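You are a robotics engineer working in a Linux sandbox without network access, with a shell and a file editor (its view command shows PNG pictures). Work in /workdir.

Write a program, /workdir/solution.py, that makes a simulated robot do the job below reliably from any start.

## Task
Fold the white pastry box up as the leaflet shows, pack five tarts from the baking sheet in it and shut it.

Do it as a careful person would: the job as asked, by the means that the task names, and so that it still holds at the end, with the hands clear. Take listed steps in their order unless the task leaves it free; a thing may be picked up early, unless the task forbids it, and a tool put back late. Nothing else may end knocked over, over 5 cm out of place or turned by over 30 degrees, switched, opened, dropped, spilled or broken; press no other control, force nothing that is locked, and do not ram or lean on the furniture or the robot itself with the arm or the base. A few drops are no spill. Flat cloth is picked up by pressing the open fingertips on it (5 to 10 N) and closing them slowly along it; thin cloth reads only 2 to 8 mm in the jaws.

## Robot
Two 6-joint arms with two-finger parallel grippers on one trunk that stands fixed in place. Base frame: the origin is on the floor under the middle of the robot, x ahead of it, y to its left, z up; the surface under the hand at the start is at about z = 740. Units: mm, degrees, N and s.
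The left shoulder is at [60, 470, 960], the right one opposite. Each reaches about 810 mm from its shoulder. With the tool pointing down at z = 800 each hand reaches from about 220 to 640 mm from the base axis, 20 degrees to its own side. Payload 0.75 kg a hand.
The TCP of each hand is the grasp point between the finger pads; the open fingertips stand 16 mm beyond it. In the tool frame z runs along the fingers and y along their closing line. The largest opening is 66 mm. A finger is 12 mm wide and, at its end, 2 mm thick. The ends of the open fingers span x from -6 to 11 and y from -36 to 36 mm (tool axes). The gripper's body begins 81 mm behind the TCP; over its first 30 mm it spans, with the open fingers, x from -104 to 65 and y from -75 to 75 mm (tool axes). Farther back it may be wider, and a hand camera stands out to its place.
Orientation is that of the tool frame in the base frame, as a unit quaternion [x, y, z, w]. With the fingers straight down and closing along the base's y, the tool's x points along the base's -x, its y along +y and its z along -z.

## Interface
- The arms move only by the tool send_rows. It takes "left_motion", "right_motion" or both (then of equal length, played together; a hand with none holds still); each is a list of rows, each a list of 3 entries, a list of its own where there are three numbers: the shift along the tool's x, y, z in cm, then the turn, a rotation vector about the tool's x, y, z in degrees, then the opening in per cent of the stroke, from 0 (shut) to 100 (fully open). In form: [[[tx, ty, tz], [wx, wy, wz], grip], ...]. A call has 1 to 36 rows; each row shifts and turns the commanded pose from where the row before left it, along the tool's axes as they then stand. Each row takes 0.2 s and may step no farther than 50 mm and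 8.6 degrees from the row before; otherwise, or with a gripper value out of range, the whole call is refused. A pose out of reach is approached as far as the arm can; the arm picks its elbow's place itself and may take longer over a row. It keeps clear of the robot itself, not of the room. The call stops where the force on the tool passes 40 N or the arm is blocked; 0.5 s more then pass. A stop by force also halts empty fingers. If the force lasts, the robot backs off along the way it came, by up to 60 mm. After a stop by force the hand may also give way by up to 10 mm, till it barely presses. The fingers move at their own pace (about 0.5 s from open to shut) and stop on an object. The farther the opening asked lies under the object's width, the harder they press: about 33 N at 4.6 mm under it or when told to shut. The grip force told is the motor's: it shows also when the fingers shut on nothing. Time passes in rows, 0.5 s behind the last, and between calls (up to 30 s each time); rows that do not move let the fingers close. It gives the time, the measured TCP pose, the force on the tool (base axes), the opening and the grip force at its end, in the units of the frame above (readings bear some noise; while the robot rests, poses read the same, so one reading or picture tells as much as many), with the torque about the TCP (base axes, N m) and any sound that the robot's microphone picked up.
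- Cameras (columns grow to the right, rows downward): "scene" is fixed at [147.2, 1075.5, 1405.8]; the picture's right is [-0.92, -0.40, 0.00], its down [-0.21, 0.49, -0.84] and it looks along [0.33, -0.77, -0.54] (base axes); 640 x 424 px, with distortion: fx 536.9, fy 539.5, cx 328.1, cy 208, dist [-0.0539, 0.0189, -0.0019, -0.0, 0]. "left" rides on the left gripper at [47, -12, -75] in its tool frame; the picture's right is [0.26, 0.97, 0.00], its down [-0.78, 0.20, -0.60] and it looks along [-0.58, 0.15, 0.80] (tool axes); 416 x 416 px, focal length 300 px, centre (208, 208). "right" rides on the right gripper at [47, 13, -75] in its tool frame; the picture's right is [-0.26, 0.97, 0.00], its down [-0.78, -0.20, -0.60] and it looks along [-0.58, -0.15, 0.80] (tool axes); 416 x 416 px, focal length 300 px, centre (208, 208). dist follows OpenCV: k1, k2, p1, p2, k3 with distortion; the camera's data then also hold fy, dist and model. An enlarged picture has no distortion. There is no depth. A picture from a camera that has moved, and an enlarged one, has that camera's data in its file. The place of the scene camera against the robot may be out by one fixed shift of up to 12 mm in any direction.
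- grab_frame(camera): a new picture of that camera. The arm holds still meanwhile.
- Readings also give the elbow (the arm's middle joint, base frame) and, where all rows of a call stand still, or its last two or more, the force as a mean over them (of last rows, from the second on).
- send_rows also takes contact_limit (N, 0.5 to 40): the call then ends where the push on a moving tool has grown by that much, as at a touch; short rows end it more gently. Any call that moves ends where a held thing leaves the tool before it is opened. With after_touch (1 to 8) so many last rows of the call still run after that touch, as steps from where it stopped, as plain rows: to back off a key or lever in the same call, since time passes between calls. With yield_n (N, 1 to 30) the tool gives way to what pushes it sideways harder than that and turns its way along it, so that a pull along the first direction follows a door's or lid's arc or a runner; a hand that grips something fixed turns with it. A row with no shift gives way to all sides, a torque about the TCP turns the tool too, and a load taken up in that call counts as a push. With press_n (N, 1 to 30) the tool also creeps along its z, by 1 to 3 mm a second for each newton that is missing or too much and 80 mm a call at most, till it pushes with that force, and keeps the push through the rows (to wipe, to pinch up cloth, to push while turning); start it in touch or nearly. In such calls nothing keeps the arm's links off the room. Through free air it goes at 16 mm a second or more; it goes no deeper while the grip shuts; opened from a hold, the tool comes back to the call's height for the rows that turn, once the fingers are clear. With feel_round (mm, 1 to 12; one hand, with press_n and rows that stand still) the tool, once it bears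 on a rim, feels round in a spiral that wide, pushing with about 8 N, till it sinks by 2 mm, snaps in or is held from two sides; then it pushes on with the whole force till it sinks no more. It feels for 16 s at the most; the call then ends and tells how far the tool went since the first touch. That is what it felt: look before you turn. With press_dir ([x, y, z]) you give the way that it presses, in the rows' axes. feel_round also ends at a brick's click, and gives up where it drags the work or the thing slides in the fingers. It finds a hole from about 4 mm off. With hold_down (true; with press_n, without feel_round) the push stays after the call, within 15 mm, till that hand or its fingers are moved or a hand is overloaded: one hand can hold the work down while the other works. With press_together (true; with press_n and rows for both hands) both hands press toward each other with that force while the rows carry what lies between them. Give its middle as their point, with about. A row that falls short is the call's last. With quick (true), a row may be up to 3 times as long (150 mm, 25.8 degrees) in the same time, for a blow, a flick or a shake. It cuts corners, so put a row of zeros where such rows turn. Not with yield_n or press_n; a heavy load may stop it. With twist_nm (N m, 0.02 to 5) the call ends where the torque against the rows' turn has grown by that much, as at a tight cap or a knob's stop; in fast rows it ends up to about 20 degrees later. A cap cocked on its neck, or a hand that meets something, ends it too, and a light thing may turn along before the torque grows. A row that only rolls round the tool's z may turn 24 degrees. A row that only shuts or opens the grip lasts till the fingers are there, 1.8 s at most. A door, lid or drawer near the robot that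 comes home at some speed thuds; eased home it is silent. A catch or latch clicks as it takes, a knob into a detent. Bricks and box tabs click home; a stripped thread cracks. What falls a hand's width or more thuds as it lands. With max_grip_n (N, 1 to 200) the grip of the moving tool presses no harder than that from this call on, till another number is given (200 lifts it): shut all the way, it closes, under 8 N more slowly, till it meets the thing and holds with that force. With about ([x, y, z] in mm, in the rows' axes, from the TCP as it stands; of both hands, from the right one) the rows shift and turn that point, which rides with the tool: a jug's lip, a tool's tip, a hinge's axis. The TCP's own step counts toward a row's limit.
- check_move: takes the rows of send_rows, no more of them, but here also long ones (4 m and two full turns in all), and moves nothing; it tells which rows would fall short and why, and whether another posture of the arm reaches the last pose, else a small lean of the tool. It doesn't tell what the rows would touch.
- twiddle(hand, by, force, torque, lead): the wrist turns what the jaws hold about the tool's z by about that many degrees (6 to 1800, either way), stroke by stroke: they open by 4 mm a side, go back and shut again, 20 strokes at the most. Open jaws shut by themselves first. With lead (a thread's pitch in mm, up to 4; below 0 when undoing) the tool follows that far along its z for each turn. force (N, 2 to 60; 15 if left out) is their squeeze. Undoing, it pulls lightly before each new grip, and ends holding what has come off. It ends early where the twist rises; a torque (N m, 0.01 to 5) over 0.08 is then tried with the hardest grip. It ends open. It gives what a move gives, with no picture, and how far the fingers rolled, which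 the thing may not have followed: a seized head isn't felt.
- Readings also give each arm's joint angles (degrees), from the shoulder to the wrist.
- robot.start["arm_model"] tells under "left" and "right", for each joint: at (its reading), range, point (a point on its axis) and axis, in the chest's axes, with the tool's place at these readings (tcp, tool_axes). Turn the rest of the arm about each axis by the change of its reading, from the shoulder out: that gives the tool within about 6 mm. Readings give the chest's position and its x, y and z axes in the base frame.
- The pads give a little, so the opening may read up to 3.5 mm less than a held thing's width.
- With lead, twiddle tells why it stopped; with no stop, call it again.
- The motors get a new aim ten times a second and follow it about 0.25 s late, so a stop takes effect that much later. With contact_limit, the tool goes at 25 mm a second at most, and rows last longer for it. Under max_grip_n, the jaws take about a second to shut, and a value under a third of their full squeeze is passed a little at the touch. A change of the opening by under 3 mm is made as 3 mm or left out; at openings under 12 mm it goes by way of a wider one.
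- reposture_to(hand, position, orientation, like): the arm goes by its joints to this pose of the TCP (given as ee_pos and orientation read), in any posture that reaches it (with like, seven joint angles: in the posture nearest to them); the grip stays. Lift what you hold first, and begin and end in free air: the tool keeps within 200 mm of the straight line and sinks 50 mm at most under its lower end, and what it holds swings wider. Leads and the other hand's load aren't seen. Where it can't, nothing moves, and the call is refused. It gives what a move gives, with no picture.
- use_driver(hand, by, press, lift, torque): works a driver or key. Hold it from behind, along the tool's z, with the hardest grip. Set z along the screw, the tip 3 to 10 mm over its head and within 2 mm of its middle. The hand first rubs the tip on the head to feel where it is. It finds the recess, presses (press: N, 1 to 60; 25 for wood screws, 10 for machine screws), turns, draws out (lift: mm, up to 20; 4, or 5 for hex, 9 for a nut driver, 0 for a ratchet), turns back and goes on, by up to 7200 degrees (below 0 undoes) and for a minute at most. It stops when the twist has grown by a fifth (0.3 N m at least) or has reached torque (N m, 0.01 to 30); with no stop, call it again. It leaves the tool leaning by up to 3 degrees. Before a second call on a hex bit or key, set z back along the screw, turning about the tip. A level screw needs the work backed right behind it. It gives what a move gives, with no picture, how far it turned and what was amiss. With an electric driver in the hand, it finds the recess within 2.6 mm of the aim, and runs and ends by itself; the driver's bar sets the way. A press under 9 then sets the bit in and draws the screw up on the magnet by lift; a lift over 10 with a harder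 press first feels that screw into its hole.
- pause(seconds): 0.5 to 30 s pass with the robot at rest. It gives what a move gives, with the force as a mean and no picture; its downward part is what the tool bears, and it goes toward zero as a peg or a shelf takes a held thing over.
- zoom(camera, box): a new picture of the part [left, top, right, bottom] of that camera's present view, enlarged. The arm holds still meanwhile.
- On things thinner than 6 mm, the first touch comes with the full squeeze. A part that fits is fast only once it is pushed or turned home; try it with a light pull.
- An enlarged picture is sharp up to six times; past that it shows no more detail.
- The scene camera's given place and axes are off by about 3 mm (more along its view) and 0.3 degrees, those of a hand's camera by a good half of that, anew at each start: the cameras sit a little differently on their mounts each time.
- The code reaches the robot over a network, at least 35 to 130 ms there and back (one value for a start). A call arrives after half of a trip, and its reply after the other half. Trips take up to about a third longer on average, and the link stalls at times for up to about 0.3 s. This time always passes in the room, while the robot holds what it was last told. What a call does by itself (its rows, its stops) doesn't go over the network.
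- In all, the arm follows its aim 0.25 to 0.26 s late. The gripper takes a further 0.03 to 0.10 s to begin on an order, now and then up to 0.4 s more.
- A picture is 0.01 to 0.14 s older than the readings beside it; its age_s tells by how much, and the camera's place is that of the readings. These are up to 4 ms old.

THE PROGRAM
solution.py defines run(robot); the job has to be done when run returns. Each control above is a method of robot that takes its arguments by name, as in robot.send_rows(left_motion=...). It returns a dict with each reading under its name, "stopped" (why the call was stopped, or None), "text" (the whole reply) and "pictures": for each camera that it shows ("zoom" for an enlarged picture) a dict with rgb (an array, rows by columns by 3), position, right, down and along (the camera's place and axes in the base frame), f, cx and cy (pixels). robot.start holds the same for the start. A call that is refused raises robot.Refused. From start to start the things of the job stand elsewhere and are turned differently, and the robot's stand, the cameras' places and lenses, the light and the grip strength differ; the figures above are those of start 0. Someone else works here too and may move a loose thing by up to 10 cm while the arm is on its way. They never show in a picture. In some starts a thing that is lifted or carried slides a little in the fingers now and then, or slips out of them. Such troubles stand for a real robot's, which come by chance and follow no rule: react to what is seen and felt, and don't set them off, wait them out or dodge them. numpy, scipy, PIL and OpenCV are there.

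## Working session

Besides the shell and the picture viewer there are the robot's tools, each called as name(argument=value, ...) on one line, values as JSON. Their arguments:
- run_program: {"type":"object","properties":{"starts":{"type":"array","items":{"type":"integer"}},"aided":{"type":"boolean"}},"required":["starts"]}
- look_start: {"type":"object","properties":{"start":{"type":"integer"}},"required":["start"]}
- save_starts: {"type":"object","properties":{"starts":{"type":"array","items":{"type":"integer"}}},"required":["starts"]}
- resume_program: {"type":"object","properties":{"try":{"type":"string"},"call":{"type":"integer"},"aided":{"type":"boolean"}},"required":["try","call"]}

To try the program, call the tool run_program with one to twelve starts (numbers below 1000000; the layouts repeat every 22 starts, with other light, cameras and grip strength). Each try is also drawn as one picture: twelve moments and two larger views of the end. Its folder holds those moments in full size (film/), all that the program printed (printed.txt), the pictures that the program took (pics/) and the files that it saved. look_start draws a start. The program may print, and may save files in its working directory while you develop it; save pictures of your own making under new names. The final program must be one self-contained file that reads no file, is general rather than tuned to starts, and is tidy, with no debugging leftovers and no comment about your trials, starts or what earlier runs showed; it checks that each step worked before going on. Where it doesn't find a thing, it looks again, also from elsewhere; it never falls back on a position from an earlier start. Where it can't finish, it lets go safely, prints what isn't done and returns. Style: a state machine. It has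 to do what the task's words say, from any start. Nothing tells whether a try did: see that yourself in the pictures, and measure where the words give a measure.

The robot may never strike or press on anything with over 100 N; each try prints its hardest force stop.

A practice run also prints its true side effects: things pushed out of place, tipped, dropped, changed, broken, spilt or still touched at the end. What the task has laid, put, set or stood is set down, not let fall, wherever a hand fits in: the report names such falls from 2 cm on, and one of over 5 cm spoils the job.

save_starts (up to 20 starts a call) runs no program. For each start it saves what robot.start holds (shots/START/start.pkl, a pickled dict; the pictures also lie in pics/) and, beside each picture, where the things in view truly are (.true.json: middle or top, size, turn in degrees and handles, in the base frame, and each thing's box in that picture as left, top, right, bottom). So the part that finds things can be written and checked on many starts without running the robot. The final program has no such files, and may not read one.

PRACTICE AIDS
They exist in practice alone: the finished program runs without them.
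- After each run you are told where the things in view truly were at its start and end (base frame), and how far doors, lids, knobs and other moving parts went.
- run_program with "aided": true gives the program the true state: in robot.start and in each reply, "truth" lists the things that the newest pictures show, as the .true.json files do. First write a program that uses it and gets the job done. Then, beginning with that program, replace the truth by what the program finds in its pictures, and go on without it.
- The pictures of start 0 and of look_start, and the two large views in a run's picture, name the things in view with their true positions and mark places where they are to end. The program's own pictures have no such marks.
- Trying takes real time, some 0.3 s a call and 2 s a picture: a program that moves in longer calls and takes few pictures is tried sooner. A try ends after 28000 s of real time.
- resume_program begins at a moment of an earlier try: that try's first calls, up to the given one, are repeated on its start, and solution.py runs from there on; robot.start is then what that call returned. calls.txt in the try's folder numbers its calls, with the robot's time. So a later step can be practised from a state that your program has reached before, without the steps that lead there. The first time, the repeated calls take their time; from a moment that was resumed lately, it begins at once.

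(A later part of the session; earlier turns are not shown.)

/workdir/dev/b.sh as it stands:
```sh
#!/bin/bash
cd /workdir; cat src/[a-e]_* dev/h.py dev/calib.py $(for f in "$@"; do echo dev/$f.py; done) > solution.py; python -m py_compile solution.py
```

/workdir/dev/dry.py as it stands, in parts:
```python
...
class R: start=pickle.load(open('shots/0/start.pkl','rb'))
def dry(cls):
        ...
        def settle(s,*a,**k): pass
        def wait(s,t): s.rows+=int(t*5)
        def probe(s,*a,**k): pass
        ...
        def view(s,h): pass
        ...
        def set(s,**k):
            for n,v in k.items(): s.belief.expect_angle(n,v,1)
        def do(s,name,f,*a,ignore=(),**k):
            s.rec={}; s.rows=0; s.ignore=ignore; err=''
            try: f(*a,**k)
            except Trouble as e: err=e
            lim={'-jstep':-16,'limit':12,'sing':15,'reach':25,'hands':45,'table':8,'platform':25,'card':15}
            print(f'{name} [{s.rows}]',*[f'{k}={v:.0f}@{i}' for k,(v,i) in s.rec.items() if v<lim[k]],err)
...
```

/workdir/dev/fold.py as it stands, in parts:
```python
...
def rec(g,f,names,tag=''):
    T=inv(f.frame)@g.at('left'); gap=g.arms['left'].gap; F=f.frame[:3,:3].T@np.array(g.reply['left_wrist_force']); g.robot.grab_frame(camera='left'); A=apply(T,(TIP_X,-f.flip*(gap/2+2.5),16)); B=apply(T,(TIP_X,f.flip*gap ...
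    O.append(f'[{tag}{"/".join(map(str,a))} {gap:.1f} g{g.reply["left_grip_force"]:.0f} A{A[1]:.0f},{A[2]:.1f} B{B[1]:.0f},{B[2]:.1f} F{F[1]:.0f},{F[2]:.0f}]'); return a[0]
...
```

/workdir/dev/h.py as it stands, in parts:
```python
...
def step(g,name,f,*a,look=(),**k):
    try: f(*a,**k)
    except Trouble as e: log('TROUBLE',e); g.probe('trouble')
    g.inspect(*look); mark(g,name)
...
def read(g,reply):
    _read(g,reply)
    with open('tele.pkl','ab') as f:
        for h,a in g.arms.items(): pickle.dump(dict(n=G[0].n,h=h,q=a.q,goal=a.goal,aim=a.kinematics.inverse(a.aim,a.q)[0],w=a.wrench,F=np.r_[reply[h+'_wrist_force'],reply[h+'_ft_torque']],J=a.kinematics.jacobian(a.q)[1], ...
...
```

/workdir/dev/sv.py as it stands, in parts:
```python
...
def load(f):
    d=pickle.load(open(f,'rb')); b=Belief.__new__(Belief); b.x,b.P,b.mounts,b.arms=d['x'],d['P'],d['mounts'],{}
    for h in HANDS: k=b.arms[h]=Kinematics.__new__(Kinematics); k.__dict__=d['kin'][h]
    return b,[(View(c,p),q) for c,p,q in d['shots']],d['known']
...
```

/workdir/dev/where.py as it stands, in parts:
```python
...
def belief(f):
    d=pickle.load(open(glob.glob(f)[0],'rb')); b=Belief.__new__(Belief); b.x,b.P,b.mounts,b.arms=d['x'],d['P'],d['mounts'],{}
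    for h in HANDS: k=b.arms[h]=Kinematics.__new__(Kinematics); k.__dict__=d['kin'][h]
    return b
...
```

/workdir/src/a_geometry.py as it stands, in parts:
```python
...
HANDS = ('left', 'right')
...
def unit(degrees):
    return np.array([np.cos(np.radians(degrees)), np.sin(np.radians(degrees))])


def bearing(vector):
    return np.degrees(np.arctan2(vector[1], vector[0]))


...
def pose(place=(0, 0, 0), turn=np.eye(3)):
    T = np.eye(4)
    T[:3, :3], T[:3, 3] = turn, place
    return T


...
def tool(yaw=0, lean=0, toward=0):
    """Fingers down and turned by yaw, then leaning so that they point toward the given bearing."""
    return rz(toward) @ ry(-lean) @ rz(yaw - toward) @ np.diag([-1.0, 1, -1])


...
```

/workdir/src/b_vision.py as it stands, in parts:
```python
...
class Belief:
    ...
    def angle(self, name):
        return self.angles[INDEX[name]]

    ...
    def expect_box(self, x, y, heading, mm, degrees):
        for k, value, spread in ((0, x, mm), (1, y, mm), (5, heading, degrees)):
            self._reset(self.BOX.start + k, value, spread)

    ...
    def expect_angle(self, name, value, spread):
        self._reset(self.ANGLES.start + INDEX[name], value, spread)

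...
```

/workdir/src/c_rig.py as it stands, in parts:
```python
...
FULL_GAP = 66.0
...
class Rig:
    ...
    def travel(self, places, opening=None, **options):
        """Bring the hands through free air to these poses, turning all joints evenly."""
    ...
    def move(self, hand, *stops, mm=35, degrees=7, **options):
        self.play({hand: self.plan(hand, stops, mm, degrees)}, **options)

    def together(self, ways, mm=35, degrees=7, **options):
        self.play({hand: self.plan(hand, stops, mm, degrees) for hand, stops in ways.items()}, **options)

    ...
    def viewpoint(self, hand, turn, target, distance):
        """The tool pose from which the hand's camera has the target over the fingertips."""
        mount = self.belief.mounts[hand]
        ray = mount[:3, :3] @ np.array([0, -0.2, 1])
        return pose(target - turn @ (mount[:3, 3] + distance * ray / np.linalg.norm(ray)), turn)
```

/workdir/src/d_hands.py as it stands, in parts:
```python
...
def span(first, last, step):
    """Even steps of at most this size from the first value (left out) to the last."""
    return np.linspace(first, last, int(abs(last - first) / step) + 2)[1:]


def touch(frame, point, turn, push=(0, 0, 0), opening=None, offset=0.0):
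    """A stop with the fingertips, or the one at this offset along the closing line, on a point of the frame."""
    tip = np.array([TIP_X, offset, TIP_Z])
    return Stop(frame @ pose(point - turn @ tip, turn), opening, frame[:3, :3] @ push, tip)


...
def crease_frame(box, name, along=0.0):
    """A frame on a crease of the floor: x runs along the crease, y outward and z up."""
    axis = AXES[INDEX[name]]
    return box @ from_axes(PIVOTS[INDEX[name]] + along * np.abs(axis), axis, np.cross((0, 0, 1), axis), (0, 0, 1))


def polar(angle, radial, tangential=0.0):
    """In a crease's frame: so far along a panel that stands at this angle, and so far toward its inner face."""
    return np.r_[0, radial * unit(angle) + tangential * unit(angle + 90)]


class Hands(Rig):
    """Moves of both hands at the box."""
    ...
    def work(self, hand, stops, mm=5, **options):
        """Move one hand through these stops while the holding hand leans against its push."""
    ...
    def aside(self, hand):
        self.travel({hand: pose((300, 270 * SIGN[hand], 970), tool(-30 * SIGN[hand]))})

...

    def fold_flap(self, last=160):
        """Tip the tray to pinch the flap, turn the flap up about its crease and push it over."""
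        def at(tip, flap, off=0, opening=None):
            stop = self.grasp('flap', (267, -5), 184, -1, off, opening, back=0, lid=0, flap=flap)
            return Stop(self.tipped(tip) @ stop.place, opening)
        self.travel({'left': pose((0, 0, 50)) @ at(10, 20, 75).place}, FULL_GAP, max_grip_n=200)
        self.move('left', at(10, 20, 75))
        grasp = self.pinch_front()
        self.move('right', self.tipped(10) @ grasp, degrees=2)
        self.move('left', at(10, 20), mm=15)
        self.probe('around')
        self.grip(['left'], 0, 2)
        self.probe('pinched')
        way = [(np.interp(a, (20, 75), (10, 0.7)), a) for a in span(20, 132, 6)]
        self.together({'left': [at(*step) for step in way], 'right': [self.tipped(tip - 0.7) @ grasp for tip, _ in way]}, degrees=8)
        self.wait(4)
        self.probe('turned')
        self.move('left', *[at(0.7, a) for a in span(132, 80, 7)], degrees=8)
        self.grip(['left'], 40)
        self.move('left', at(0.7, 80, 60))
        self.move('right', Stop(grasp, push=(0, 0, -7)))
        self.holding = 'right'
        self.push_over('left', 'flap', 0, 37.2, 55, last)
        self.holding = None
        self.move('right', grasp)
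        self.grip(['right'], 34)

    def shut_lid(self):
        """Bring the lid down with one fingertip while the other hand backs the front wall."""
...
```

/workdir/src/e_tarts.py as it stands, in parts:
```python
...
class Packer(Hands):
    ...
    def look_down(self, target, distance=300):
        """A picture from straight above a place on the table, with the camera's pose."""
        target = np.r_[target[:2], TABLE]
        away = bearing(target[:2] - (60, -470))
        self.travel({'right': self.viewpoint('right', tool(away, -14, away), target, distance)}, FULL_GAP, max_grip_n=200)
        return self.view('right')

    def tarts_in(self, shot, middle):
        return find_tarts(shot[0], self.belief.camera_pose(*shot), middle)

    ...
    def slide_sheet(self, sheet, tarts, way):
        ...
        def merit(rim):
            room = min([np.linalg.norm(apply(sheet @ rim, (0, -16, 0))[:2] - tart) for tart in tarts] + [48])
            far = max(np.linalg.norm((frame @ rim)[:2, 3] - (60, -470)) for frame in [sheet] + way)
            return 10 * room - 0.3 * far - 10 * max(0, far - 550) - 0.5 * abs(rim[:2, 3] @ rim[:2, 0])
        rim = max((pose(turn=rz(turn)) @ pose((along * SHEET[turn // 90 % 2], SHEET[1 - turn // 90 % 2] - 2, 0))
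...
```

View /workdir/dev/leaf.png

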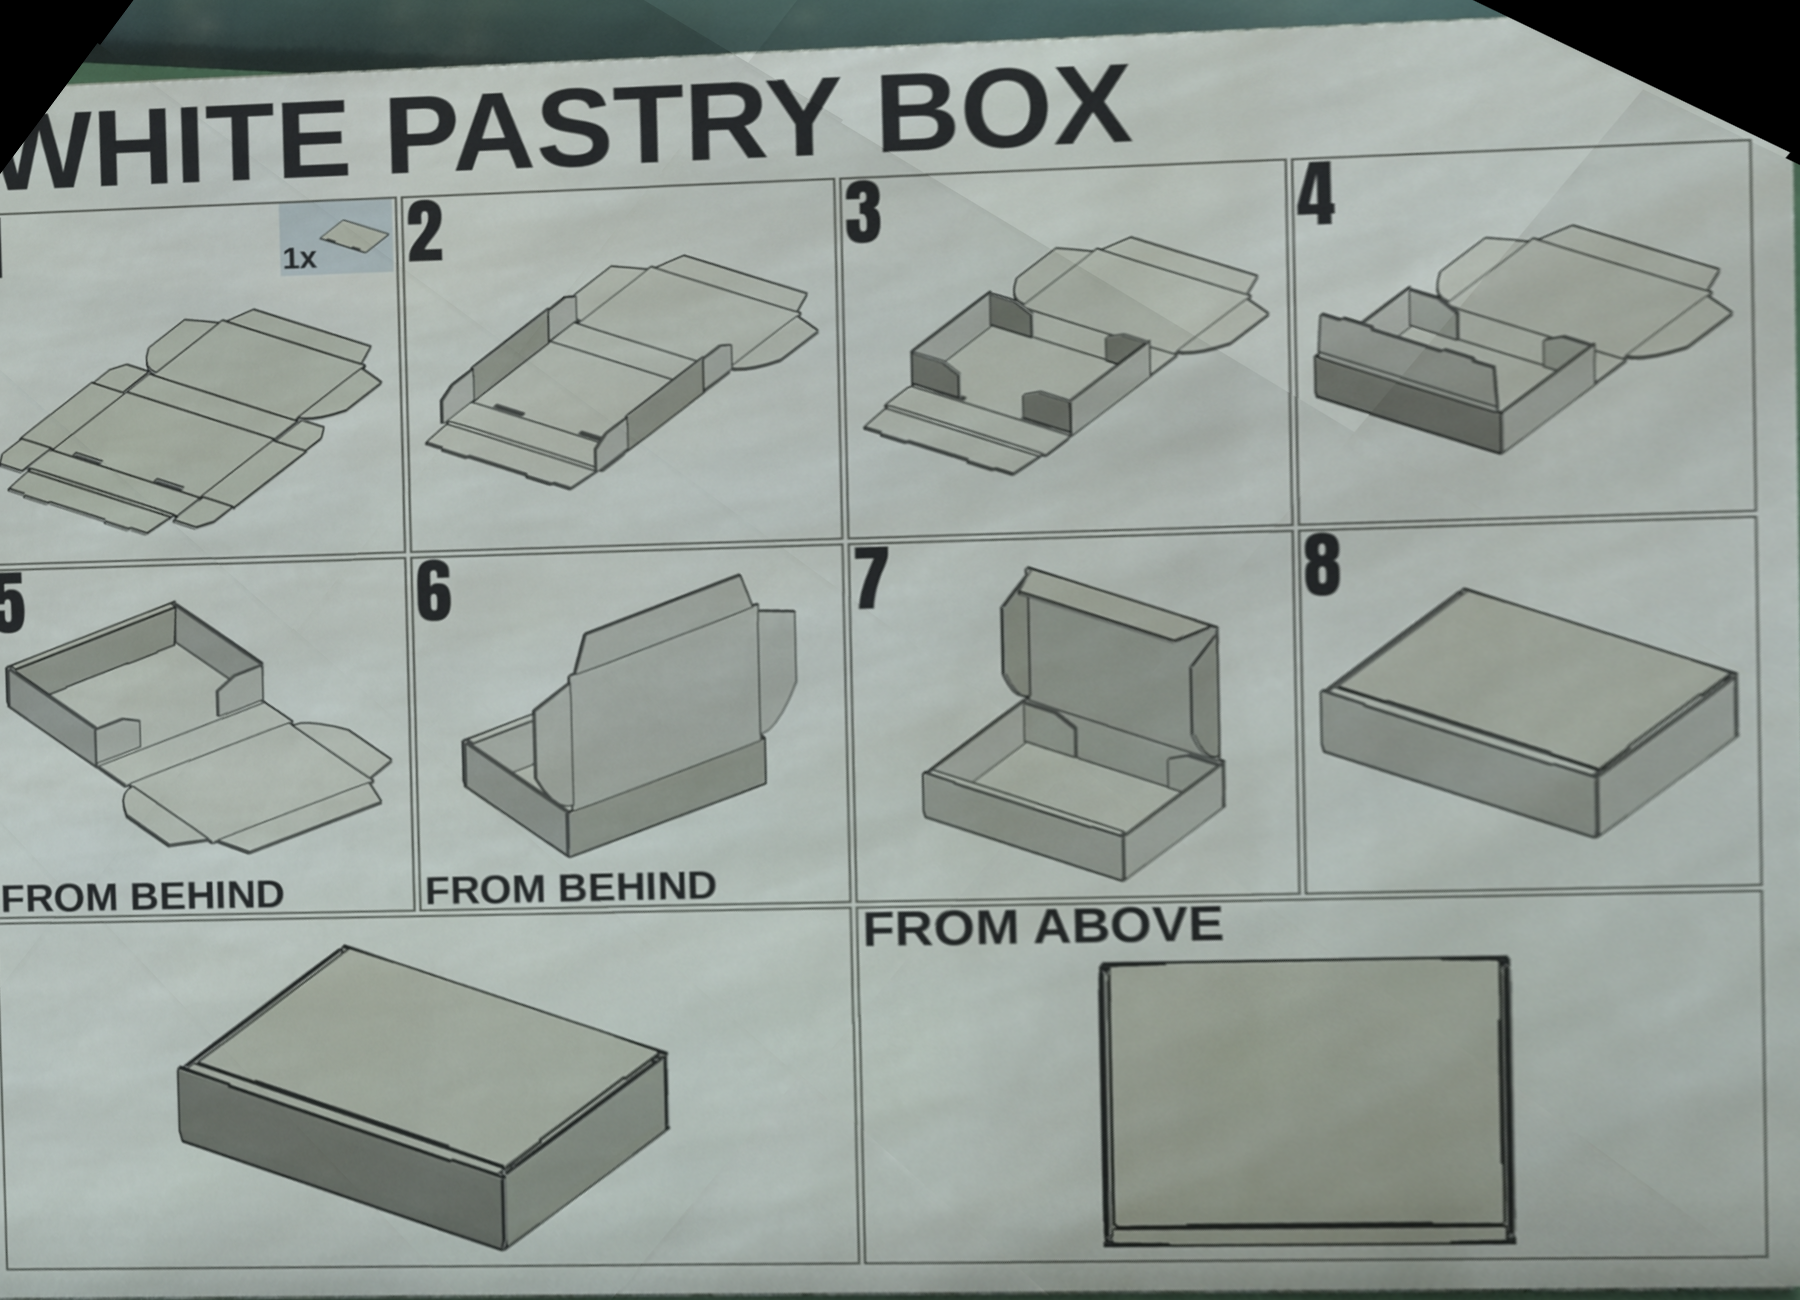

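```bash
cd /workdir; python -c "
import json,glob
d=json.load(open(sorted(glob.glob('shots/15/pics/*scene*true.json'))[0]))
for t in (d if isinstance(d,list) else d['things']):
    if 'tart' not in t['name']: print({k:v for k,v in t.items() if k not in('box',)})
" | cut -c1-420; ls runs | tail -5; cat runs/060*/log.txt | cut -c1-300; cat dev/old_shut.py; cat dev/dry.py
```

```text
{'name': 'white pastry box', 'centre': [338.0, 277.0, 741.0], 'size': [198.0, 148.0, 3.0], 'yaw': -87.0, 'tilt': 0, 'foot_top_z': [740.0, 743.0]}
{'name': 'white pastry box inside', 'top': [339.0, 277.0, 743.0], 'size': [171.0, 111.0], 'yaw': -87.0}
{'name': 'baking sheet', 'centre': [413.0, -35.0, 744.0], 'size': [170.0, 250.0, 8.0], 'yaw': 136.0, 'tilt': 0, 'foot_top_z': [740.0, 748.0]}
{'name': 'white pastry box right side', 'centre': [345.0, 156.0, 741.0], 'moves': 'turns', 'axis': [-1.0, -0.06, 0.0], 'pivot': [343.0, 178.0, 741.0], 'now': 0.0, 'shut_open': [90.0, 0.0]}
{'name': 'white pastry box back wall', 'centre': [434.0, 283.0, 741.0], 'moves': 'turns', 'axis': [0.06, -1.0, 0.0], 'pivot': [412.0, 281.0, 741.0], 'now': -0.0, 'shut_open': [90.0, 0.0]}
{'name': 'white pastry box front wall', 'centre': [241.0, 272.0, 741.0], 'moves': 'turns', 'axis': [-0.06, 1.0, 0.0], 'pivot': [264.0, 273.0, 741.0], 'now': -0.0, 'shut_open': [90.0, 0.0]}
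{'name': 'white pastry box right back ear', 'centre': [441.0, 162.0, 741.0], 'handles': [[459.0, 167.0, 741.0]], 'moves': 'turns', 'axis': [0.06, -1.0, 0.0], 'pivot': [415.0, 159.0, 741.0], 'now': 0.0, 'shut_open': [90.0, 0.0]}
{'name': 'white pastry box right front ear', 'centre': [246.0, 150.0, 741.0], 'handles': [[223.0, 153.0, 741.0]], 'moves': 'turns', 'axis': [-0.06, 1.0, 0.0], 'pivot': [274.0, 151.0, 741.0], 'now': -0.0, 'shut_open': [90.0, 0.0]}
{'name': 'white pastry box wall top', 'centre': [215.0, 270.0, 741.0], 'moves': 'turns', 'axis': [-0.06, 1.0, 0.0], 'pivot': [219.0, 270.0, 741.0], 'now': -0.0, 'shut_open': [90.0, 0.0]}
{'name': 'white pastry box inner wall', 'centre': [190.0, 269.0, 741.0], 'handles': [[176.0, 268.0, 741.0]], 'moves': 'turns', 'axis': [-0.06, 1.0, 0.0], 'pivot': [212.0, 270.0, 741.0], 'now': 0.0, 'shut_open': [90.0, 0.0]}
{'name': 'white pastry box left side', 'centre': [330.0, 399.0, 741.0], 'moves': 'turns', 'axis': [1.0, 0.06, 0.0], 'pivot': [332.0, 376.0, 741.0], 'now': 0.0, 'shut_open': [90.0, 0.0]}
056_start15
057_start15
058_start15
059_start15
060_start15
from 055_start15 flap 0.6
False
in find_sheet
    shot = self.look_down(np.asarray(target, float), 330)
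  File "solution.py", line 1244, in look_down
    self.travel({'right': self.viewpoint('right', tool(away, -14, away), target, distance)}, FULL_GAP, max_grip_n=200)
    ~~~~~~~~~~~^^^^^^^^^^^^^^^^^^^^^^^^^^^^^^^^^^^^^^^^^^^^^^^^^^^^^^^^^^^^^^^^^^^^^^^^^^^^^^^^^^^^^^^^^^^^^^^^^^^^^^^
  File "solution.py", line 731, in travel
    arm, end = self.arms[hand], self.posture(hand, place)
                                ~~~~~~~~~~~~^^^^^^^^^^^^^
  File "solution.py", line 716, in posture
    raise Trouble(f'the {hand} hand does not reach {place[:3, 3].round()}')
<run_path>.Trouble: the right hand does not reach [500. -82. 977.]

    def shut_lid(self):
        """Bring the lid down with one finger; with the other behind the back wall, have the flap pushed in."""
        box = self.box

        def lid(back, bend, lean, push=(0, 0, 0), off=0):
            radius, opening = (np.interp(back + bend, (55, 110), ends) for ends in ((95, 53), (30, FULL_GAP)))
            point = polar(back, 45.5) + polar(back + bend, radius, -1.5 - off)
            return touch(crease_frame(box, 'back', -10), point, tool(0, lean, -90), push, opening, -opening / 2 - 1.2)

        def front(u, w, lean, push=0):
            return touch(box, np.array([u, -10, w]), tool(-90, lean, 0), (push, 0, 0), 0)
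        back, bend = self.belief.angle('back'), self.belief.angle('lid')
        first = lid(back, bend, 70, off=18)
        behind = pose(70 * box[:3, 0]) @ first.place
        self.travel({'left': pose((0, 0, 120)) @ behind, 'right': front(-95, 110, 45).place}, 30, max_grip_n=200)
        self.together({'left': [behind, first], 'right': [front(-88, 36, 45)]})
        self.settle(*HANDS)
        self.move('right', front(-77, 36, 45), mm=4)
        self.probe('behind')
        way = [(a, *(np.interp(a, (back, 90), ends) for ends in ((bend, 28), (70, 60), (0, 3)))) for a in span(back, 90, 5)]
        way += [(90, b, np.interp(b, (28, 66), (60, 37)), 6) for b in span(28, 66, 4)]
        self.holding = 'right'
        for part in np.array_split(way, 4):
            self.work('left', [lid(a, b, lean, polar(a + b + 100, push)) for a, b, lean, push in part], 8)
            self.probe(f'{part[-1]}')
        self.holding = None
        self.together({'left': [lid(90, 66, 37, (0, 0, -4))], 'right': [front(-110, 34, 45), front(-115, 52, 22)]}, 10)
        self.settle('right')
        self.probe('ready')
        for u, push in ((-95, 0), (-80, 2), (-70, 5), (-62, 7), (-56, 8)):
            self.together({'left': [lid(90, 66, 37, (0, -push, -4))], 'right': [front(u, 51, 22, push)]}, 4)
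            self.probe(f'{u}')
        for b, u in ((72, -60), (78, -64), (85, -66)):
            self.together({'left': [lid(90, b, np.interp(b, (66, 90), (37, 20)), (0, -7, -6))], 'right': [front(u, 51, 22, 7)]}, 3)
            self.probe(f'{b}')
        self.together({'left': [lid(90, 86, 22, (0, 0, -6))], 'right': [front(-68, 52, 22), front(-100, 70, 22)]}, 8)
        self.probe('clear')
        self.move('left', lid(90, 90, 20, (0, 0, -16)), mm=3)
        self.wait(6)
        self.probe('home')
        self.move('left', lid(90, 90, 20), lid(90, 90, 20, off=8), pose((0, 25, 50)) @ lid(90, 90, 20).place, mm=8)
        self.probe('free')
        for name in ('back', 'lid', 'flap'):
            self.belief.expect_angle(name, 85, 6)
import pickle,sys,glob,numpy as np
from scipy.spatial import cKDTree
exec(''.join(open(f).read() for f in sorted(glob.glob('src/[a-f]_*')))); np.set_printoptions(precision=0,suppress=True,linewidth=200)
def boxpts(x,y,z,d=7):
    a=[np.linspace(*r,max(2,int(abs(r[1]-r[0])/d)+1)) for r in (x,y,z)]; P=np.stack(np.meshgrid(*a,indexing='ij'),-1); m=np.ones(P.shape[:3],bool); m[1:-1,1:-1,1:-1]=0; return P[m]
BODY=np.vstack([boxpts((-25,25),(-75,75),(-103,-81)),boxpts((25,65),(-26,26),(-98,-74)),boxpts((-110,-62),(-23,23),(-142,-97)),boxpts((-62,-30),(-18,18),(-140,-108)),boxpts((-33,25),(-30,30),(-135,-103)),boxpts((-36,36),(-36,36),(-225,-135),10)])
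def finger():
    o=[]
    for z in np.arange(16,-82,-5.):
        d=16-z; th=min(2.5+.4*d,30); x0=max(-3-.48*d,-35); x1=min(7+.25*d+(8 if d>62 else 0),30)
        if d>78: x0,x1=-20,20
        o+=[(x,y,z) for x in np.linspace(x0,x1,max(3,int((x1-x0)/6))) for y in (0,th)]+[(x,th/2,z) for x in (x0,x1)]
    return np.array(o)
FP=finger()
def cloud(g,h,q,gap,skip=0):
    T=g.belief.tool_pose(h,q); f=FP[FP[:,2]<=16-skip]+(0,gap/2,0); _,pts,_=g.belief.arms[h].chain(q); w=apply(T,(0,0,-200)); e=pts[2]+(pts[3]-pts[2])*0; d=(w-e)/np.linalg.norm(w-e); a=np.cross(d,(0,0,1)); a/=np.linalg.norm(a); b=np.cross(a,d)
    arm=[w-d*s+32*(a*c+b*n) for s in range(-20,260,14) for c,n in map(unit,range(0,360,30))]
    return np.vstack([apply(T,np.vstack([BODY,f,f*(1,-1,1)])),arm])
PP=[(np.argwhere(m[::3,::3])[:,::-1]*3-MASK_ORIGIN) for m in MASKS]
class R: start=pickle.load(open('shots/0/start.pkl','rb'))
def dry(cls):
    class D(cls):
        def __init__(s):
            cls.__init__(s,R); s.rec={}; s.rows=0
            for a in s.arms.values(): a.gap=66
        def note(s,k,v,info=''):
            if k not in s.rec or v<s.rec[k][0]: s.rec[k]=(v,f'{s.rows}{info}')
        def play(s,plans,**o):
            for k in range(max(map(len,plans.values()))):
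                s.rows+=1
                for h,rows in plans.items():
                    a=s.arms[h]; q,a.wrench,a.opening=rows[min(k,len(rows)-1)]; s.note('-jstep',-np.degrees(np.abs(q-a.q).max()),h[0]); a.q=a.goal=q; a.gap=a.opening
                    m=np.degrees(np.minimum(q-a.kinematics.limits[:,0],a.kinematics.limits[:,1]-q)); s.note('limit',m.min(),f'{h[0]}j{m.argmin()}'); s.note('sing',abs(np.degrees(q[4])),h[0]+str(np.degrees(q)))
                    s.note('reach',612-np.linalg.norm(apply(s.at(h),(0,0,-200))-(60,470*SIGN[h],960)),h[0])
                C={h:cloud(s,h,a.q,a.opening,25) for h,a in s.arms.items()}
                d=cKDTree(C['left']).query(C['right'],distance_upper_bound=150)[0]; p=C['right'][d.argmin()]; s.note('hands',d.min(),f"b{apply(inv(s.box),p)}l{apply(inv(s.at('left')),p)}r{apply(inv(s.at('right')),p)}".replace('.','').replace('  ',' '))
                fr=s.box@panel_frames(s.belief.angles)
                for h in plans:
                    c=C[h]; s.note('table',c[:,2].min()-740,h[0]); s.note('platform',np.hypot(np.maximum(c[:,0]-182,0),np.maximum(c[:,2]-833,0)).min(),h[0]); t=cKDTree(c)
                    for i,n in enumerate(PANELS):
                        if n not in s.ignore: s.note('card',t.query(apply(fr[i],np.c_[PP[i],np.zeros(len(PP[i]))]),distance_upper_bound=60)[0].min()-1.5,h[0]+n)
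        ignore=()
        def settle(s,*a,**k): pass
        def wait(s,t): s.rows+=int(t*5)
        def probe(s,*a,**k): pass
        def look(s,h): return True
        def view(s,h): pass
        def close_up(s,*a): pass
        def swing(s,h,T): a=s.arms[h]; a.q=a.goal=s.posture(h,T)
        def set(s,**k):
            for n,v in k.items(): s.belief.expect_angle(n,v,1)
        def do(s,name,f,*a,ignore=(),**k):
            s.rec={}; s.rows=0; s.ignore=ignore; err=''
            try: f(*a,**k)
            except Trouble as e: err=e
            lim={'-jstep':-16,'limit':12,'sing':15,'reach':25,'hands':45,'table':8,'platform':25,'card':15}
            print(f'{name} [{s.rows}]',*[f'{k}={v:.0f}@{i}' for k,(v,i) in s.rec.items() if v<lim[k]],err)
    g=D(); g.belief.survey=lambda shots:3; g.belief.expect_box(375,40,0,1,1); g.swing('left',pose([300,400,980],tool(-20))); g.swing('right',pose([330,-250,980],tool(20))); return g
def best_hold(g,hand,f,us,vs,states=({},),leans=(10,18,26,34),yaws=range(-180,180,30),towards=(45,65,85,105),top=5,fixed=()):
    """search holder poses against the sweep of the other hand during f (run with a dummy hold)"""
    sweep=[]; hold,play=g.hold,g.play; on=[0]; saved=g.belief.x.copy()
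    def h2(*a,**k): on[0]=1
    def p2(plans,**o):
        play(plans,**o); a=OTHER[hand]
        if list(plans)==[hand]: on[0]=0
        if on[0] and a in plans: sweep.extend(cloud(g,a,q,op)[::2] for q,w,op in plans[a][::2])
    g.aside(hand); g.hold,g.play=h2,p2; g.ignore=PANELS; f(); g.hold,g.play=hold,play; T=cKDTree(np.vstack(sweep)); card=[]
    for st in states:
        g.belief.x=saved.copy(); g.set(**st); fr=g.box@panel_frames(g.belief.angles); card+=[apply(fr[i],np.c_[PP[i],np.zeros(len(PP[i]))]) for i in range(1,len(PANELS)) if list(PANELS)[i] not in fixed]
    g.belief.x=saved; card=np.vstack(card); Cd=cKDTree(card[card[:,2]>748]); out=[]; Fx=cKDTree(np.vstack([apply(fr[INDEX[n]],np.c_[PP[INDEX[n]],np.zeros(len(PP[INDEX[n]]))]) for n in fixed]+[np.zeros((1,3))]))
    for u in us:
     for v in vs:
      for lean in leans:
       for tw in towards:
        for yaw in yaws:
            try: q=g.posture(hand,touch(g.box,np.array([u,v,2.]),tool(yaw,lean,-tw*SIGN[hand])).place)
            except Trouble: continue
            k=g.arms[hand].kinematics; m=np.degrees(np.minimum(q-k.limits[:,0],k.limits[:,1]-q)).min()
            if m<6 or q[4]<.3: continue
            c=cloud(g,hand,q,0); dh=T.query(c,distance_upper_bound=90)[0].min(); dc=Cd.query(c,distance_upper_bound=60)[0].min()-1.5
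            df=Fx.query(c,distance_upper_bound=60)[0].min()-1.5; out.append((round(min(dh,1.3*dc,4*df),1),'fixed',round(min(df,60)),u,v,lean,yaw,-tw*SIGN[hand],'hand',round(min(dh,90)),'card',round(min(dc,60)),'lim',round(m)))
    for o in sorted(out,reverse=True)[:top]: print('   ',*o)
```

```bash
cd /workdir
python - <<'E'
import re
s=open('src/d_hands.py').read()
i=s.index('    def fold_flap')
open('dev/old_flap.py','w').write(s[i:])
j=s.index('    def shut_lid')
s=s[:j]+'''    def shut_lid(self):
        """Bring the lid down from behind, squeeze the flap in between both hands and press the lid home."""
        frame = crease_frame(self.box, 'back')

        def on_lid(back, lid, push=0, off=0):
            point = polar(back, 45.5) + polar(lid, 85, -1.5 - off)
            return touch(frame, point, tool(90, np.interp(lid, (55, 110, 150), (70, 66, 58)), -90), polar(lid + 90, push), 50)

        def behind(y, z, push=0):
            return touch(frame, np.array([0, y, z]), tool(90, 40, -90), (0, -push, 0), 50)

        def in_front(y, z, opening=0):
            return touch(frame, np.array([0, y, z]), tool(0, 45, 90), opening=opening)

        def astride(lid, flap, push=0, above=0):
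            point = polar(85, 45.5) + polar(lid, 137.5) + polar(lid + flap, 24, -1.5) + (0, 0, above)
            lean = lid - 90 - np.degrees(np.arccos((24 * unit(flap)[1] + 2) / 38))
            return touch(frame, point, tool(0, lean, 90), (0, push, -1.5 * (not above)), 38, -19)

        def on_top(z, push=0):
            return touch(frame, np.array([0, -108, z]), tool(0, 8, 90), (0, 0, -push), 56, 28)
        back, flap = self.belief.angle('back'), self.belief.angle('flap')
        lid = back + self.belief.angle('lid')
        first = on_lid(back, lid, off=18)
        ready = pose(70 * frame[:3, 1]) @ first.place
        self.travel({'left': pose((0, 0, 120)) @ ready, 'right': in_front(-170, 110).place}, 50, max_grip_n=200)
        self.together({'left': [ready, first], 'right': [in_front(-162, 36)]})
        self.settle(*HANDS)
        self.move('right', in_front(-151, 36), mm=4)
        self.probe('behind')
        way = [(a, *(np.interp(a, (back, 88), ends) for ends in ((lid, 108), (0, 2.5)))) for a in span(back, 88, 5)]
        way += [(np.interp(a, (130, 152), (88, 84)), a, 2.5) for a in span(108, 152, 4)]
        self.holding = 'right'
        for part in np.array_split(way, 3):
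            self.work('left', [on_lid(*step) for step in part], 10)
            self.probe(f'{part[-1]}')
        self.holding = None
        self.together({'left': [on_lid(84, 152, 2)], 'right': [in_front(-152, 36), in_front(-185, 40), in_front(-195, 115, 38)]}, 15)
        self.move('right', astride(157, flap, above=35))
        self.settle('right')
        self.probe('above')
        self.move('right', astride(157, flap + 4), mm=6)
        self.probe('astride')
        self.move('left', on_lid(84, 152, off=14), behind(30, 85), behind(22, 33), mm=15)
        self.settle('left')
        self.move('left', behind(4, 33), mm=5)
        self.probe('backed')
        for part in np.array_split(span(flap + 4, 98, 4), 3):
            pushes = [(a, 0.19 * (a - flap)) for a in part]
            self.together({'left': [behind(4, 33, push) for _, push in pushes], 'right': [astride(157, *step) for step in pushes]}, 9)
            self.probe(f'flap {part[-1]:.0f}')
        push = pushes[-1][1]
        for a in (164, 170):
            self.move('right', astride(a, 98, push), mm=3)
            self.probe(f'lid {a}')
        self.together({'left': [behind(4, 33), behind(12, 33)], 'right': [astride(170, 90), on_top(68)]}, 4)
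        self.probe('eased')
        self.move('right', on_top(47, 8), mm=3)
        self.probe('home')
        self.wait(6)
        self.move('right', on_top(47), on_top(70), mm=5)
        self.probe('free')
        self.wait(20)
        self.probe('later')
        for name in ('back', 'lid', 'flap'):
            self.belief.expect_angle(name, 88, 6)
'''
open('src/d_hands.py','w').write(s)
s=open('src/e_tarts.py').read()
a=s.index("        away = bearing(target[:2] - (60, -470))"); b=s.index("    def tarts_in")
s=s[:a]+'''        way = target[:2] - (60, -470)
        turn = tool(bearing(way), np.interp(np.linalg.norm(way), (480, 720), (-14, 14)), bearing(way))
        self.travel({'right': self.viewpoint('right', turn, target, distance)}, FULL_GAP, max_grip_n=200)
        return self.view('right')

'''+s[b:]
s=s.replace("            return 10 * room - 0.3 * far","            beyond = max(0, -335 - (sheet @ rim)[1, 3])\n            return 10 * room - 5 * beyond - 0.3 * far")
open('src/e_tarts.py','w').write(s)
E
cat > dev/d1.py <<'E'
exec(open('dev/dry.py').read())
g=dry(Packer); tray=dict(sideL=90,sideR=90,earFL=90,earFR=90,earBL=90,earBR=90,front=90,top=84,inner=96,wingL=95,wingR=95)
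for y in (-115,-95):
  g.belief.expect_box(370,y,90,1,1); g.set(**tray,back=44,lid=6,flap=46); g.aside('left'); g.aside('right')
  def pr(t):
    if t[0]=='[': v=np.array(t.strip('[]').split(),float); g.set(back=v[0],lid=v[1]-v[0]); g.ignore=()
    if t=='astride': g.ignore=('flap','lid')
    print('  ',t,*[f'{k}={v:.0f}@{i}' for k,(v,i) in g.rec.items() if v<{'-jstep':-16,'limit':12,'sing':15,'reach':25,'hands':35,'table':8,'platform':25,'card':6}[k]]); g.rec={}
  g.probe=pr
  g.do('shut',g.shut_lid)
for t in ((540,-80),(600,20),(350,-80),(300,-400),(440,-300),(370,-100),(560,-270)):
  g.do(str(t),g.look_down,np.array(t,float),330)
E
python dev/d1.py
```

```text
   behind
   [78. 95.  2.] card=-1@35llid
   [ 88. 126.   2.] card=-1@51llid
   [ 84. 152.   2.] card=-1@59llid
   above
   astride
   backed
   flap 68
   flap 83
   flap 98
   lid 164
   lid 170
   eased
   home
   free
   later
shut [275] 
   behind
   [78. 95.  2.] card=-1@35llid
   [ 88. 126.   2.] card=-1@51llid
   [ 84. 152.   2.] card=-1@59llid
   above
   astride
   backed
   flap 68
   flap 83
   flap 98
   lid 164
   lid 170
   eased
   home
   free
   later
shut [275] 
(540, -80) [6] 
(600, 20) [2] 
(350, -80) [5] 
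(300, -400) [9] 
(440, -300) [5] 
(370, -100) [5] 
(560, -270) [6] 
```

```bash
cd /workdir; python - <<'E'
s=open('dev/e28.py').read()
s+='''    SHOT[0]=True; Hands.probe=lambda g,t: probe(g,t,pt=(0,0,60),w=170)
    step(g,'shut',g.shut_lid)
'''
open('dev/e28.py','w').write(s)
E
dev/b.sh e28
```

```text
(no output)
```

resume_program(try="055_start15", call=438, aided=true)

```text
start 15: the program ran to its end; ended at 869 s after 192 calls; force stops 1, the hardest at 51 N; side effects: tart sheet was pushed out of place; picture: runs/061_start15/film.png
truly, at the start (base frame, mm): white pastry box middle [338.0, 277.0, 741.0], turned -87.0 degrees; tart middle [497.0, -5.0, 753.0], turned 136.0 degrees; white pastry box inside top [339.0, 277.0, 743.0], turned -87.0 degrees; tart middle [357.0, -37.0, 753.0], turned -104.0 degrees; tart middle [387.0, -121.0, 753.0], turned -64.0 degrees; tart middle [412.0, 21.0, 753.0], turned 176.0 degrees; tart middle [442.0, -63.0, 753.0], turned -144.0 degrees; baking sheet middle [413.0, -35.0, 744.0], turned 136.0 degrees; white pastry box right side middle [345.0, 156.0, 741.0], turned to 0.0 degrees (shut 90.0, open 0.0); white pastry box back wall middle [434.0, 283.0, 741.0], turned to -0.0 degrees (shut 90.0, open 0.0); white pastry box front wall middle [241.0, 272.0, 741.0], turned to -0.0 degrees (shut 90.0, open 0.0); white pastry box right back ear middle [441.0, 162.0, 741.0], turned to 0.0 degrees (shut 90.0, open 0.0); white pastry box right front ear middle [246.0, 150.0, 741.0], turned to -0.0 degrees (shut 90.0, open 0.0); white pastry box wall top middle [215.0, 270.0, 741.0], turned to -0.0 degrees (shut 90.0, open 0.0); white pastry box inner wall middle [190.0, 269.0, 741.0], turned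 to 0.0 degrees (shut 90.0, open 0.0); white pastry box left side middle [330.0, 399.0, 741.0], turned to 0.0 degrees (shut 90.0, open 0.0)
truly, at the end (base frame, mm): white pastry box middle [366.0, -127.0, 741.0], turned 0.0 degrees; tart middle [325.0, -153.0, 752.0], turned -113.0 degrees; white pastry box inside top [366.0, -125.0, 743.0], turned 0.0 degrees; tart middle [309.0, -95.0, 752.0], turned 171.0 degrees; tart middle [422.0, -106.0, 752.0], turned 95.0 degrees; tart middle [367.0, -91.0, 752.0], turned -150.0 degrees; tart middle [507.0, -256.0, 753.0], turned 131.0 degrees; white pastry box left lid wing middle [275.0, -41.0, 847.0], turned to 101.6 degrees (shut 90.0, open 0.0); white pastry box lid flap middle [366.0, -43.0, 916.0], turned to 80.2 degrees (shut 90.0, open 0.0); white pastry box wall top middle [367.0, -198.0, 786.0], turned to 94.5 degrees (shut 90.0, open 0.0); white pastry box front wall middle [367.0, -201.0, 764.0], turned to 89.4 degrees (shut 90.0, open 0.0); white pastry box inner wall middle [367.0, -194.0, 764.0], turned to 84.6 degrees (shut 90.0, open 0.0); white pastry box lid middle [366.0, -24.0, 844.0], turned to 42.6 degrees (shut 90.0, open 0.0); white pastry box left side middle [267.0, -127.0, 764.0], turned to 89.6 degrees (shut 90.0, open 0.0); white pastry box left back ear middle [292.0, -56.0, 764.0], turned to 88.3 degrees (shut 90.0, open 0.0); baking sheet middle [469.0, -300.0, 744.0], turned 92.0 degrees
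truly, parts that move: white pastry box right side turns from 90 (shut) to 0 (open) degrees: 0 at the start, 0 to 90 on the way, 90 at the end; white pastry box back wall turns from 90 (shut) to 0 (open) degrees: -0 at the start, -0 to 90.6 on the way, 85.7 at the end; white pastry box front wall turns from 90 (shut) to 0 (open) degrees: -0 at the start, -0 to 89.4 on the way, 89.4 at the end; white pastry box right back ear turns from 90 (shut) to 0 (open) degrees: 0 at the start, 0 to 90 on the way, 89.3 at the end; white pastry box right front ear turns from 90 (shut) to 0 (open) degrees: -0 at the start, -0 to -0 on the way, -0 at the end; white pastry box wall top turns from 90 (shut) to 0 (open) degrees: -0 at the start, -0 to 94.5 on the way, 94.5 at the end; white pastry box inner wall turns from 90 (shut) to 0 (open) degrees: 0 at the start, 0 to 90.5 on the way, 84.6 at the end; white pastry box left side turns from 90 (shut) to 0 (open) degrees: 0 at the start, 0 to 89.6 on the way, 89.6 at the end
```

```bash
cd /workdir; cut -c1-330 runs/061*/log.txt; cat dev/sheet.py; ls runs/061*/
```

```text
from 055_start15 flap 0.6
  1 rim [366,-111,90] sideL=89 sideR=90 earFL=90 earFR=90 earBL=88 earBR=88 front=89 top=89 inner=90 back=44 lid=6 flap=46 wingL=102 wingR=102 r:lag[ 1.8 -1.   0.8] F[-2. -2.  6.] g2
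  2 slid [366,-111,90] r:lag[0.3 0.5 0.9] F[-9. -6.  2.] g2
True
[ 473. -301.] 91.5 5 [469.0, -300.0, 744.0]
5 [ 472. -337.  550. -335.  394. -339.  431. -260.  508. -257.]
  3 gripped [366,-109,91] r:lag[-0.4 -0.1  1.9] F[ 2. -1.  2.] g45
picked False 43.9
1 box[ 370. -111.   91.][366,-109,91 seen [] true []
5 [ 472. -337.  395. -339.  550. -335.  509. -257.  431. -260.]
  5 gripped [366,-109,91] r:lag[ 0.3 -0.4  0.8] F[ 4.  1. -1.] g46
picked True 44.5
  6 down [366,-109,91] r:lag[-0.1  0.7 -1. ] F[2. 2. 3.] g44
1 box[ 370. -111.   91.][366,-109,91 seen [[-22.0, 42.0]] true [([-23.0, 41.0, 11.0], 0)]
4 [ 472. -337.  550. -335.  509. -258.  431. -261.]
  8 gripped [366,-109,91] r:lag[ 0.7 -0.2  1. ] F[1. 0. 4.] g48
picked True 44.6
  9 down [366,-109,91] r:lag[ 0.1  0.  -0.3] F[-4. -5.  3.] g45
1 box[ 370. -111.   91.][366,-109,91 seen [[-23.0, 41.0], [31.0, 56.0]] true [([-23.0, 41.0, 11.0], 0), ([32.0, 56.0, 11.0], 0)]
3 [ 550. -335.  509. -257.  431. -260.]
  11 gripped [366,-109,91] r:lag[-1.3  0.1  0.7] F[-5. -2.  4.] g48
picked True 47.3
  12 down [366,-109,91] r:lag[-0.8 -0.4 -1.1] F[2. 1. 4.] g44
1 box[ 370. -111.   91.][366,-109,91 seen [[19.0, -54.0], [-23.0, 42.0], [31.0, 56.0]] true [([-23.0, 41.0, 11.0], 0), ([32.0, 56.0, 11.0], 0), ([19.0, -56.0, 11.0], 0)]
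2 [ 431. -260.  509. -257.]
  14 gripped [366,-109,91] r:lag[ 0.4 -0.5  1.5] F[ 1. -0.  2.] g47
picked True 46.5
  15 down [366,-109,91] r:lag[-0.6 -1.   0.5] F[-4. -5.  3.] g46
1 box[ 370. -111.   91.][366,-109,91 seen [[-23.0, 42.0], [19.0, -54.0], [35.0, -1.0], [31.0, 57.0]] true [([-23.0, 41.0, 11.0], 0), ([32.0, 56.0, 11.0], 0), ([19.0, -56.0, 11.0], 0), ([35.0, -2.0, 11.0], 0)]
MARK packed call 575 t=816 box[ 371. -110.   91.][366,-109,91] sideL=89 sideR=90 earFL=90 earFR=90 earBL=86 earBR=88 front=89 top=89(seen 85) inner=90(seen 95) back=43 lid=6 flap=46(seen 41) wingL=102 wingR=102
  18 behind [366,-109,91] l:lag[0.4 0.2 1.2] F[-0. -0. -3.] g50 r:lag[ 1.3 -0.5  0.9] F[-5. -4.  5.] g0
  19 [78.1 94.9  1.9] [366,-108,91] back=84 lid=11 l:lag[ 1.6 -0.2 -3.3] F[-4.  6.  3.] g50 r:lag[0.  0.9 0.6] F[-4. -3.  2.] g0
  20 [ 88.  126.3   2.5] [366,-108,91] back=91 lid=33 l:lag[ 0.3  1.3 -2.9] F[-6. 10.  5.] g50 r:lag[-0.2  1.1  0.6] F[-4. -4.  3.] g0
  21 [ 84.  152.    2.5] [366,-107,91] lid=59 l:lag[ 0.6  0.4 -2.9] F[-4.  7.  6.] g50 r:lag[-0.7  1.   0.4] F[-5. -3.  3.] g0
  22 above [366,-108,91] l:lag[ 1.2  0.8 -2.5] F[1. 1. 0.] g50
  23 astride [367,-107,91] lid=66 flap=53 l:lag[ 1.2  0.8 -2.5] F[ 1. -0.  0.] g50 r:lag[2.  0.4 0.6] F[1. 0. 5.] g38
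  24 backed [367,-108,91] l:lag[-2.4  1.6  0.5] F[-7. 10.  3.] g50 r:lag[2.5 0.3 1.5] F[ 0. -1.  4.] g38
  25 flap 64 [367,-111,91] flap=87 l:lag[ 1.1  3.7 -3.4] F[ 1.  4. -2.] g50 r:lag[-2.2  0.9 -2.2] F[ 6.  3. -2.] g39
  26 flap 83 [366,-112,91] flap=114 l:lag[ 5.8  1.7 -9.6] F[ 1.  3. -5.] g50 r:lag[-6.6  0.6 -5.3] F[ 2. -4.  6.] g39
  27 flap 98 [362,-114,91] lid=56 flap=137 l:lag[ 12.2  -3.9 -13. ] F[ 2.  3. -3.] g50 r:lag[-15.8  -4.9  -4.6] F[-6. -7.  4.] g39
  28 lid 164 [362,-114,91] lid=64 l:lag[ 13.9  -5.9 -14.2] F[ 0.  2. -5.] g50 r:lag[-16.3  -5.4  -6.2] F[ 3. -1.  6.] g36
  29 lid 170 [361,-114,91] lid=72 l:lag[ 15.2  -7.3 -14.9] F[ 1.  1. -5.] g50 r:lag[-15.1  -6.3  -6.7] F[ 3. -2.  5.] g36
  30 eased [365,-127,90] flap=94 l:lag[ 1.6 -0.6 -3.1] F[ 6. -8. -6.] g50 r:lag[-4.4 -2.3 -0.6] F[-6. -5.  3.] g56
   >> 623 ['stopped in row 7 (right hand): the force on the tool passed its limit at 51 N (the readings are from after the stop); the commanded pose is now the measured one']
TROUBLE a move was stopped: stopped in row 7 (right hand): the force on the tool passed its limit at 51 N (the readings are from after the stop); the commanded pose is now the measured one
  31 trouble [366,-126,90] top=94 inner=85 back=86 lid=80 flap=89 l:lag[0. 0. 0.] F[-2.  2. -0.] g50 r:lag[0. 0. 0.] F[-2. -2.  3.] g57
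   survey 32: 2 of 3 fit
MARK shut call 630 t=868 box[ 372. -127.   90.][366,-127,90] sideL=90 sideR=90 earFL=90 earFR=90 earBL=88 earBR=89 front=89 top=94(seen 85) inner=85(seen 94) back=86(seen 43) lid=43(seen 6) flap=80(seen 41) wingL=102 wingR=102
import sys,glob,cv2,numpy as np
# sheet.py run pattern cols width [indices]
d=sorted(glob.glob(f'runs/{sys.argv[1]}*'))[-1]; fs=sorted(glob.glob(f'{d}/{sys.argv[2]}*.jpg'),key=lambda f:int(''.join(c for c in f.split('/')[-1] if c.isdigit()))); c=int(sys.argv[3]); w=int(sys.argv[4])
if len(sys.argv)>5:
    keep=[int(x) for x in sys.argv[5:]]; fs=[f for f in fs if int(''.join(c for c in f.split('/')[-1] if c.isdigit())) in keep]
ims=[cv2.imread(f) for f in fs]; ims=[cv2.resize(i,(w,int(i.shape[0]*w/i.shape[1])),interpolation=cv2.INTER_AREA) for i in ims]; h=max(i.shape[0] for i in ims)
W=np.zeros((h*((len(ims)+c-1)//c),w*c,3),np.uint8)
for k,(i,f) in enumerate(zip(ims,fs)):
    if 'fit' in f.split('/')[-1]: cv2.putText(i,f.split('/')[-1][3:-4],(5,15),0,.5,(0,255,255),1)
    W[k//c*h:k//c*h+i.shape[0],k%c*w:k%c*w+w]=i
cv2.imwrite('dev/v.png',W)
calls.txt
film
film.png
fit004.jpg
fit007.jpg
fit010.jpg
fit013.jpg
fit016.jpg
fit017.jpg
fit032.jpg
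log.txt
mark_packed.pkl
mark_shut.pkl
pics
printed.txt
snap001.jpg
snap002.jpg
snap003.jpg
snap005.jpg
snap006.jpg
snap008.jpg
snap009.jpg
snap011.jpg
snap012.jpg
snap014.jpg
snap015.jpg
snap018.jpg
snap019.jpg
snap020.jpg
snap021.jpg
snap022.jpg
snap023.jpg
snap024.jpg
snap025.jpg
snap026.jpg
snap027.jpg
snap028.jpg
snap029.jpg
snap030.jpg
snap031.jpg
solution.py
survey017.pkl
survey032.pkl
tele.pkl
```

```bash
cd /workdir; python dev/sheet.py 061 snap 3 520 21 23 24 25 27 29 30 31
```

```text
(no output)
```

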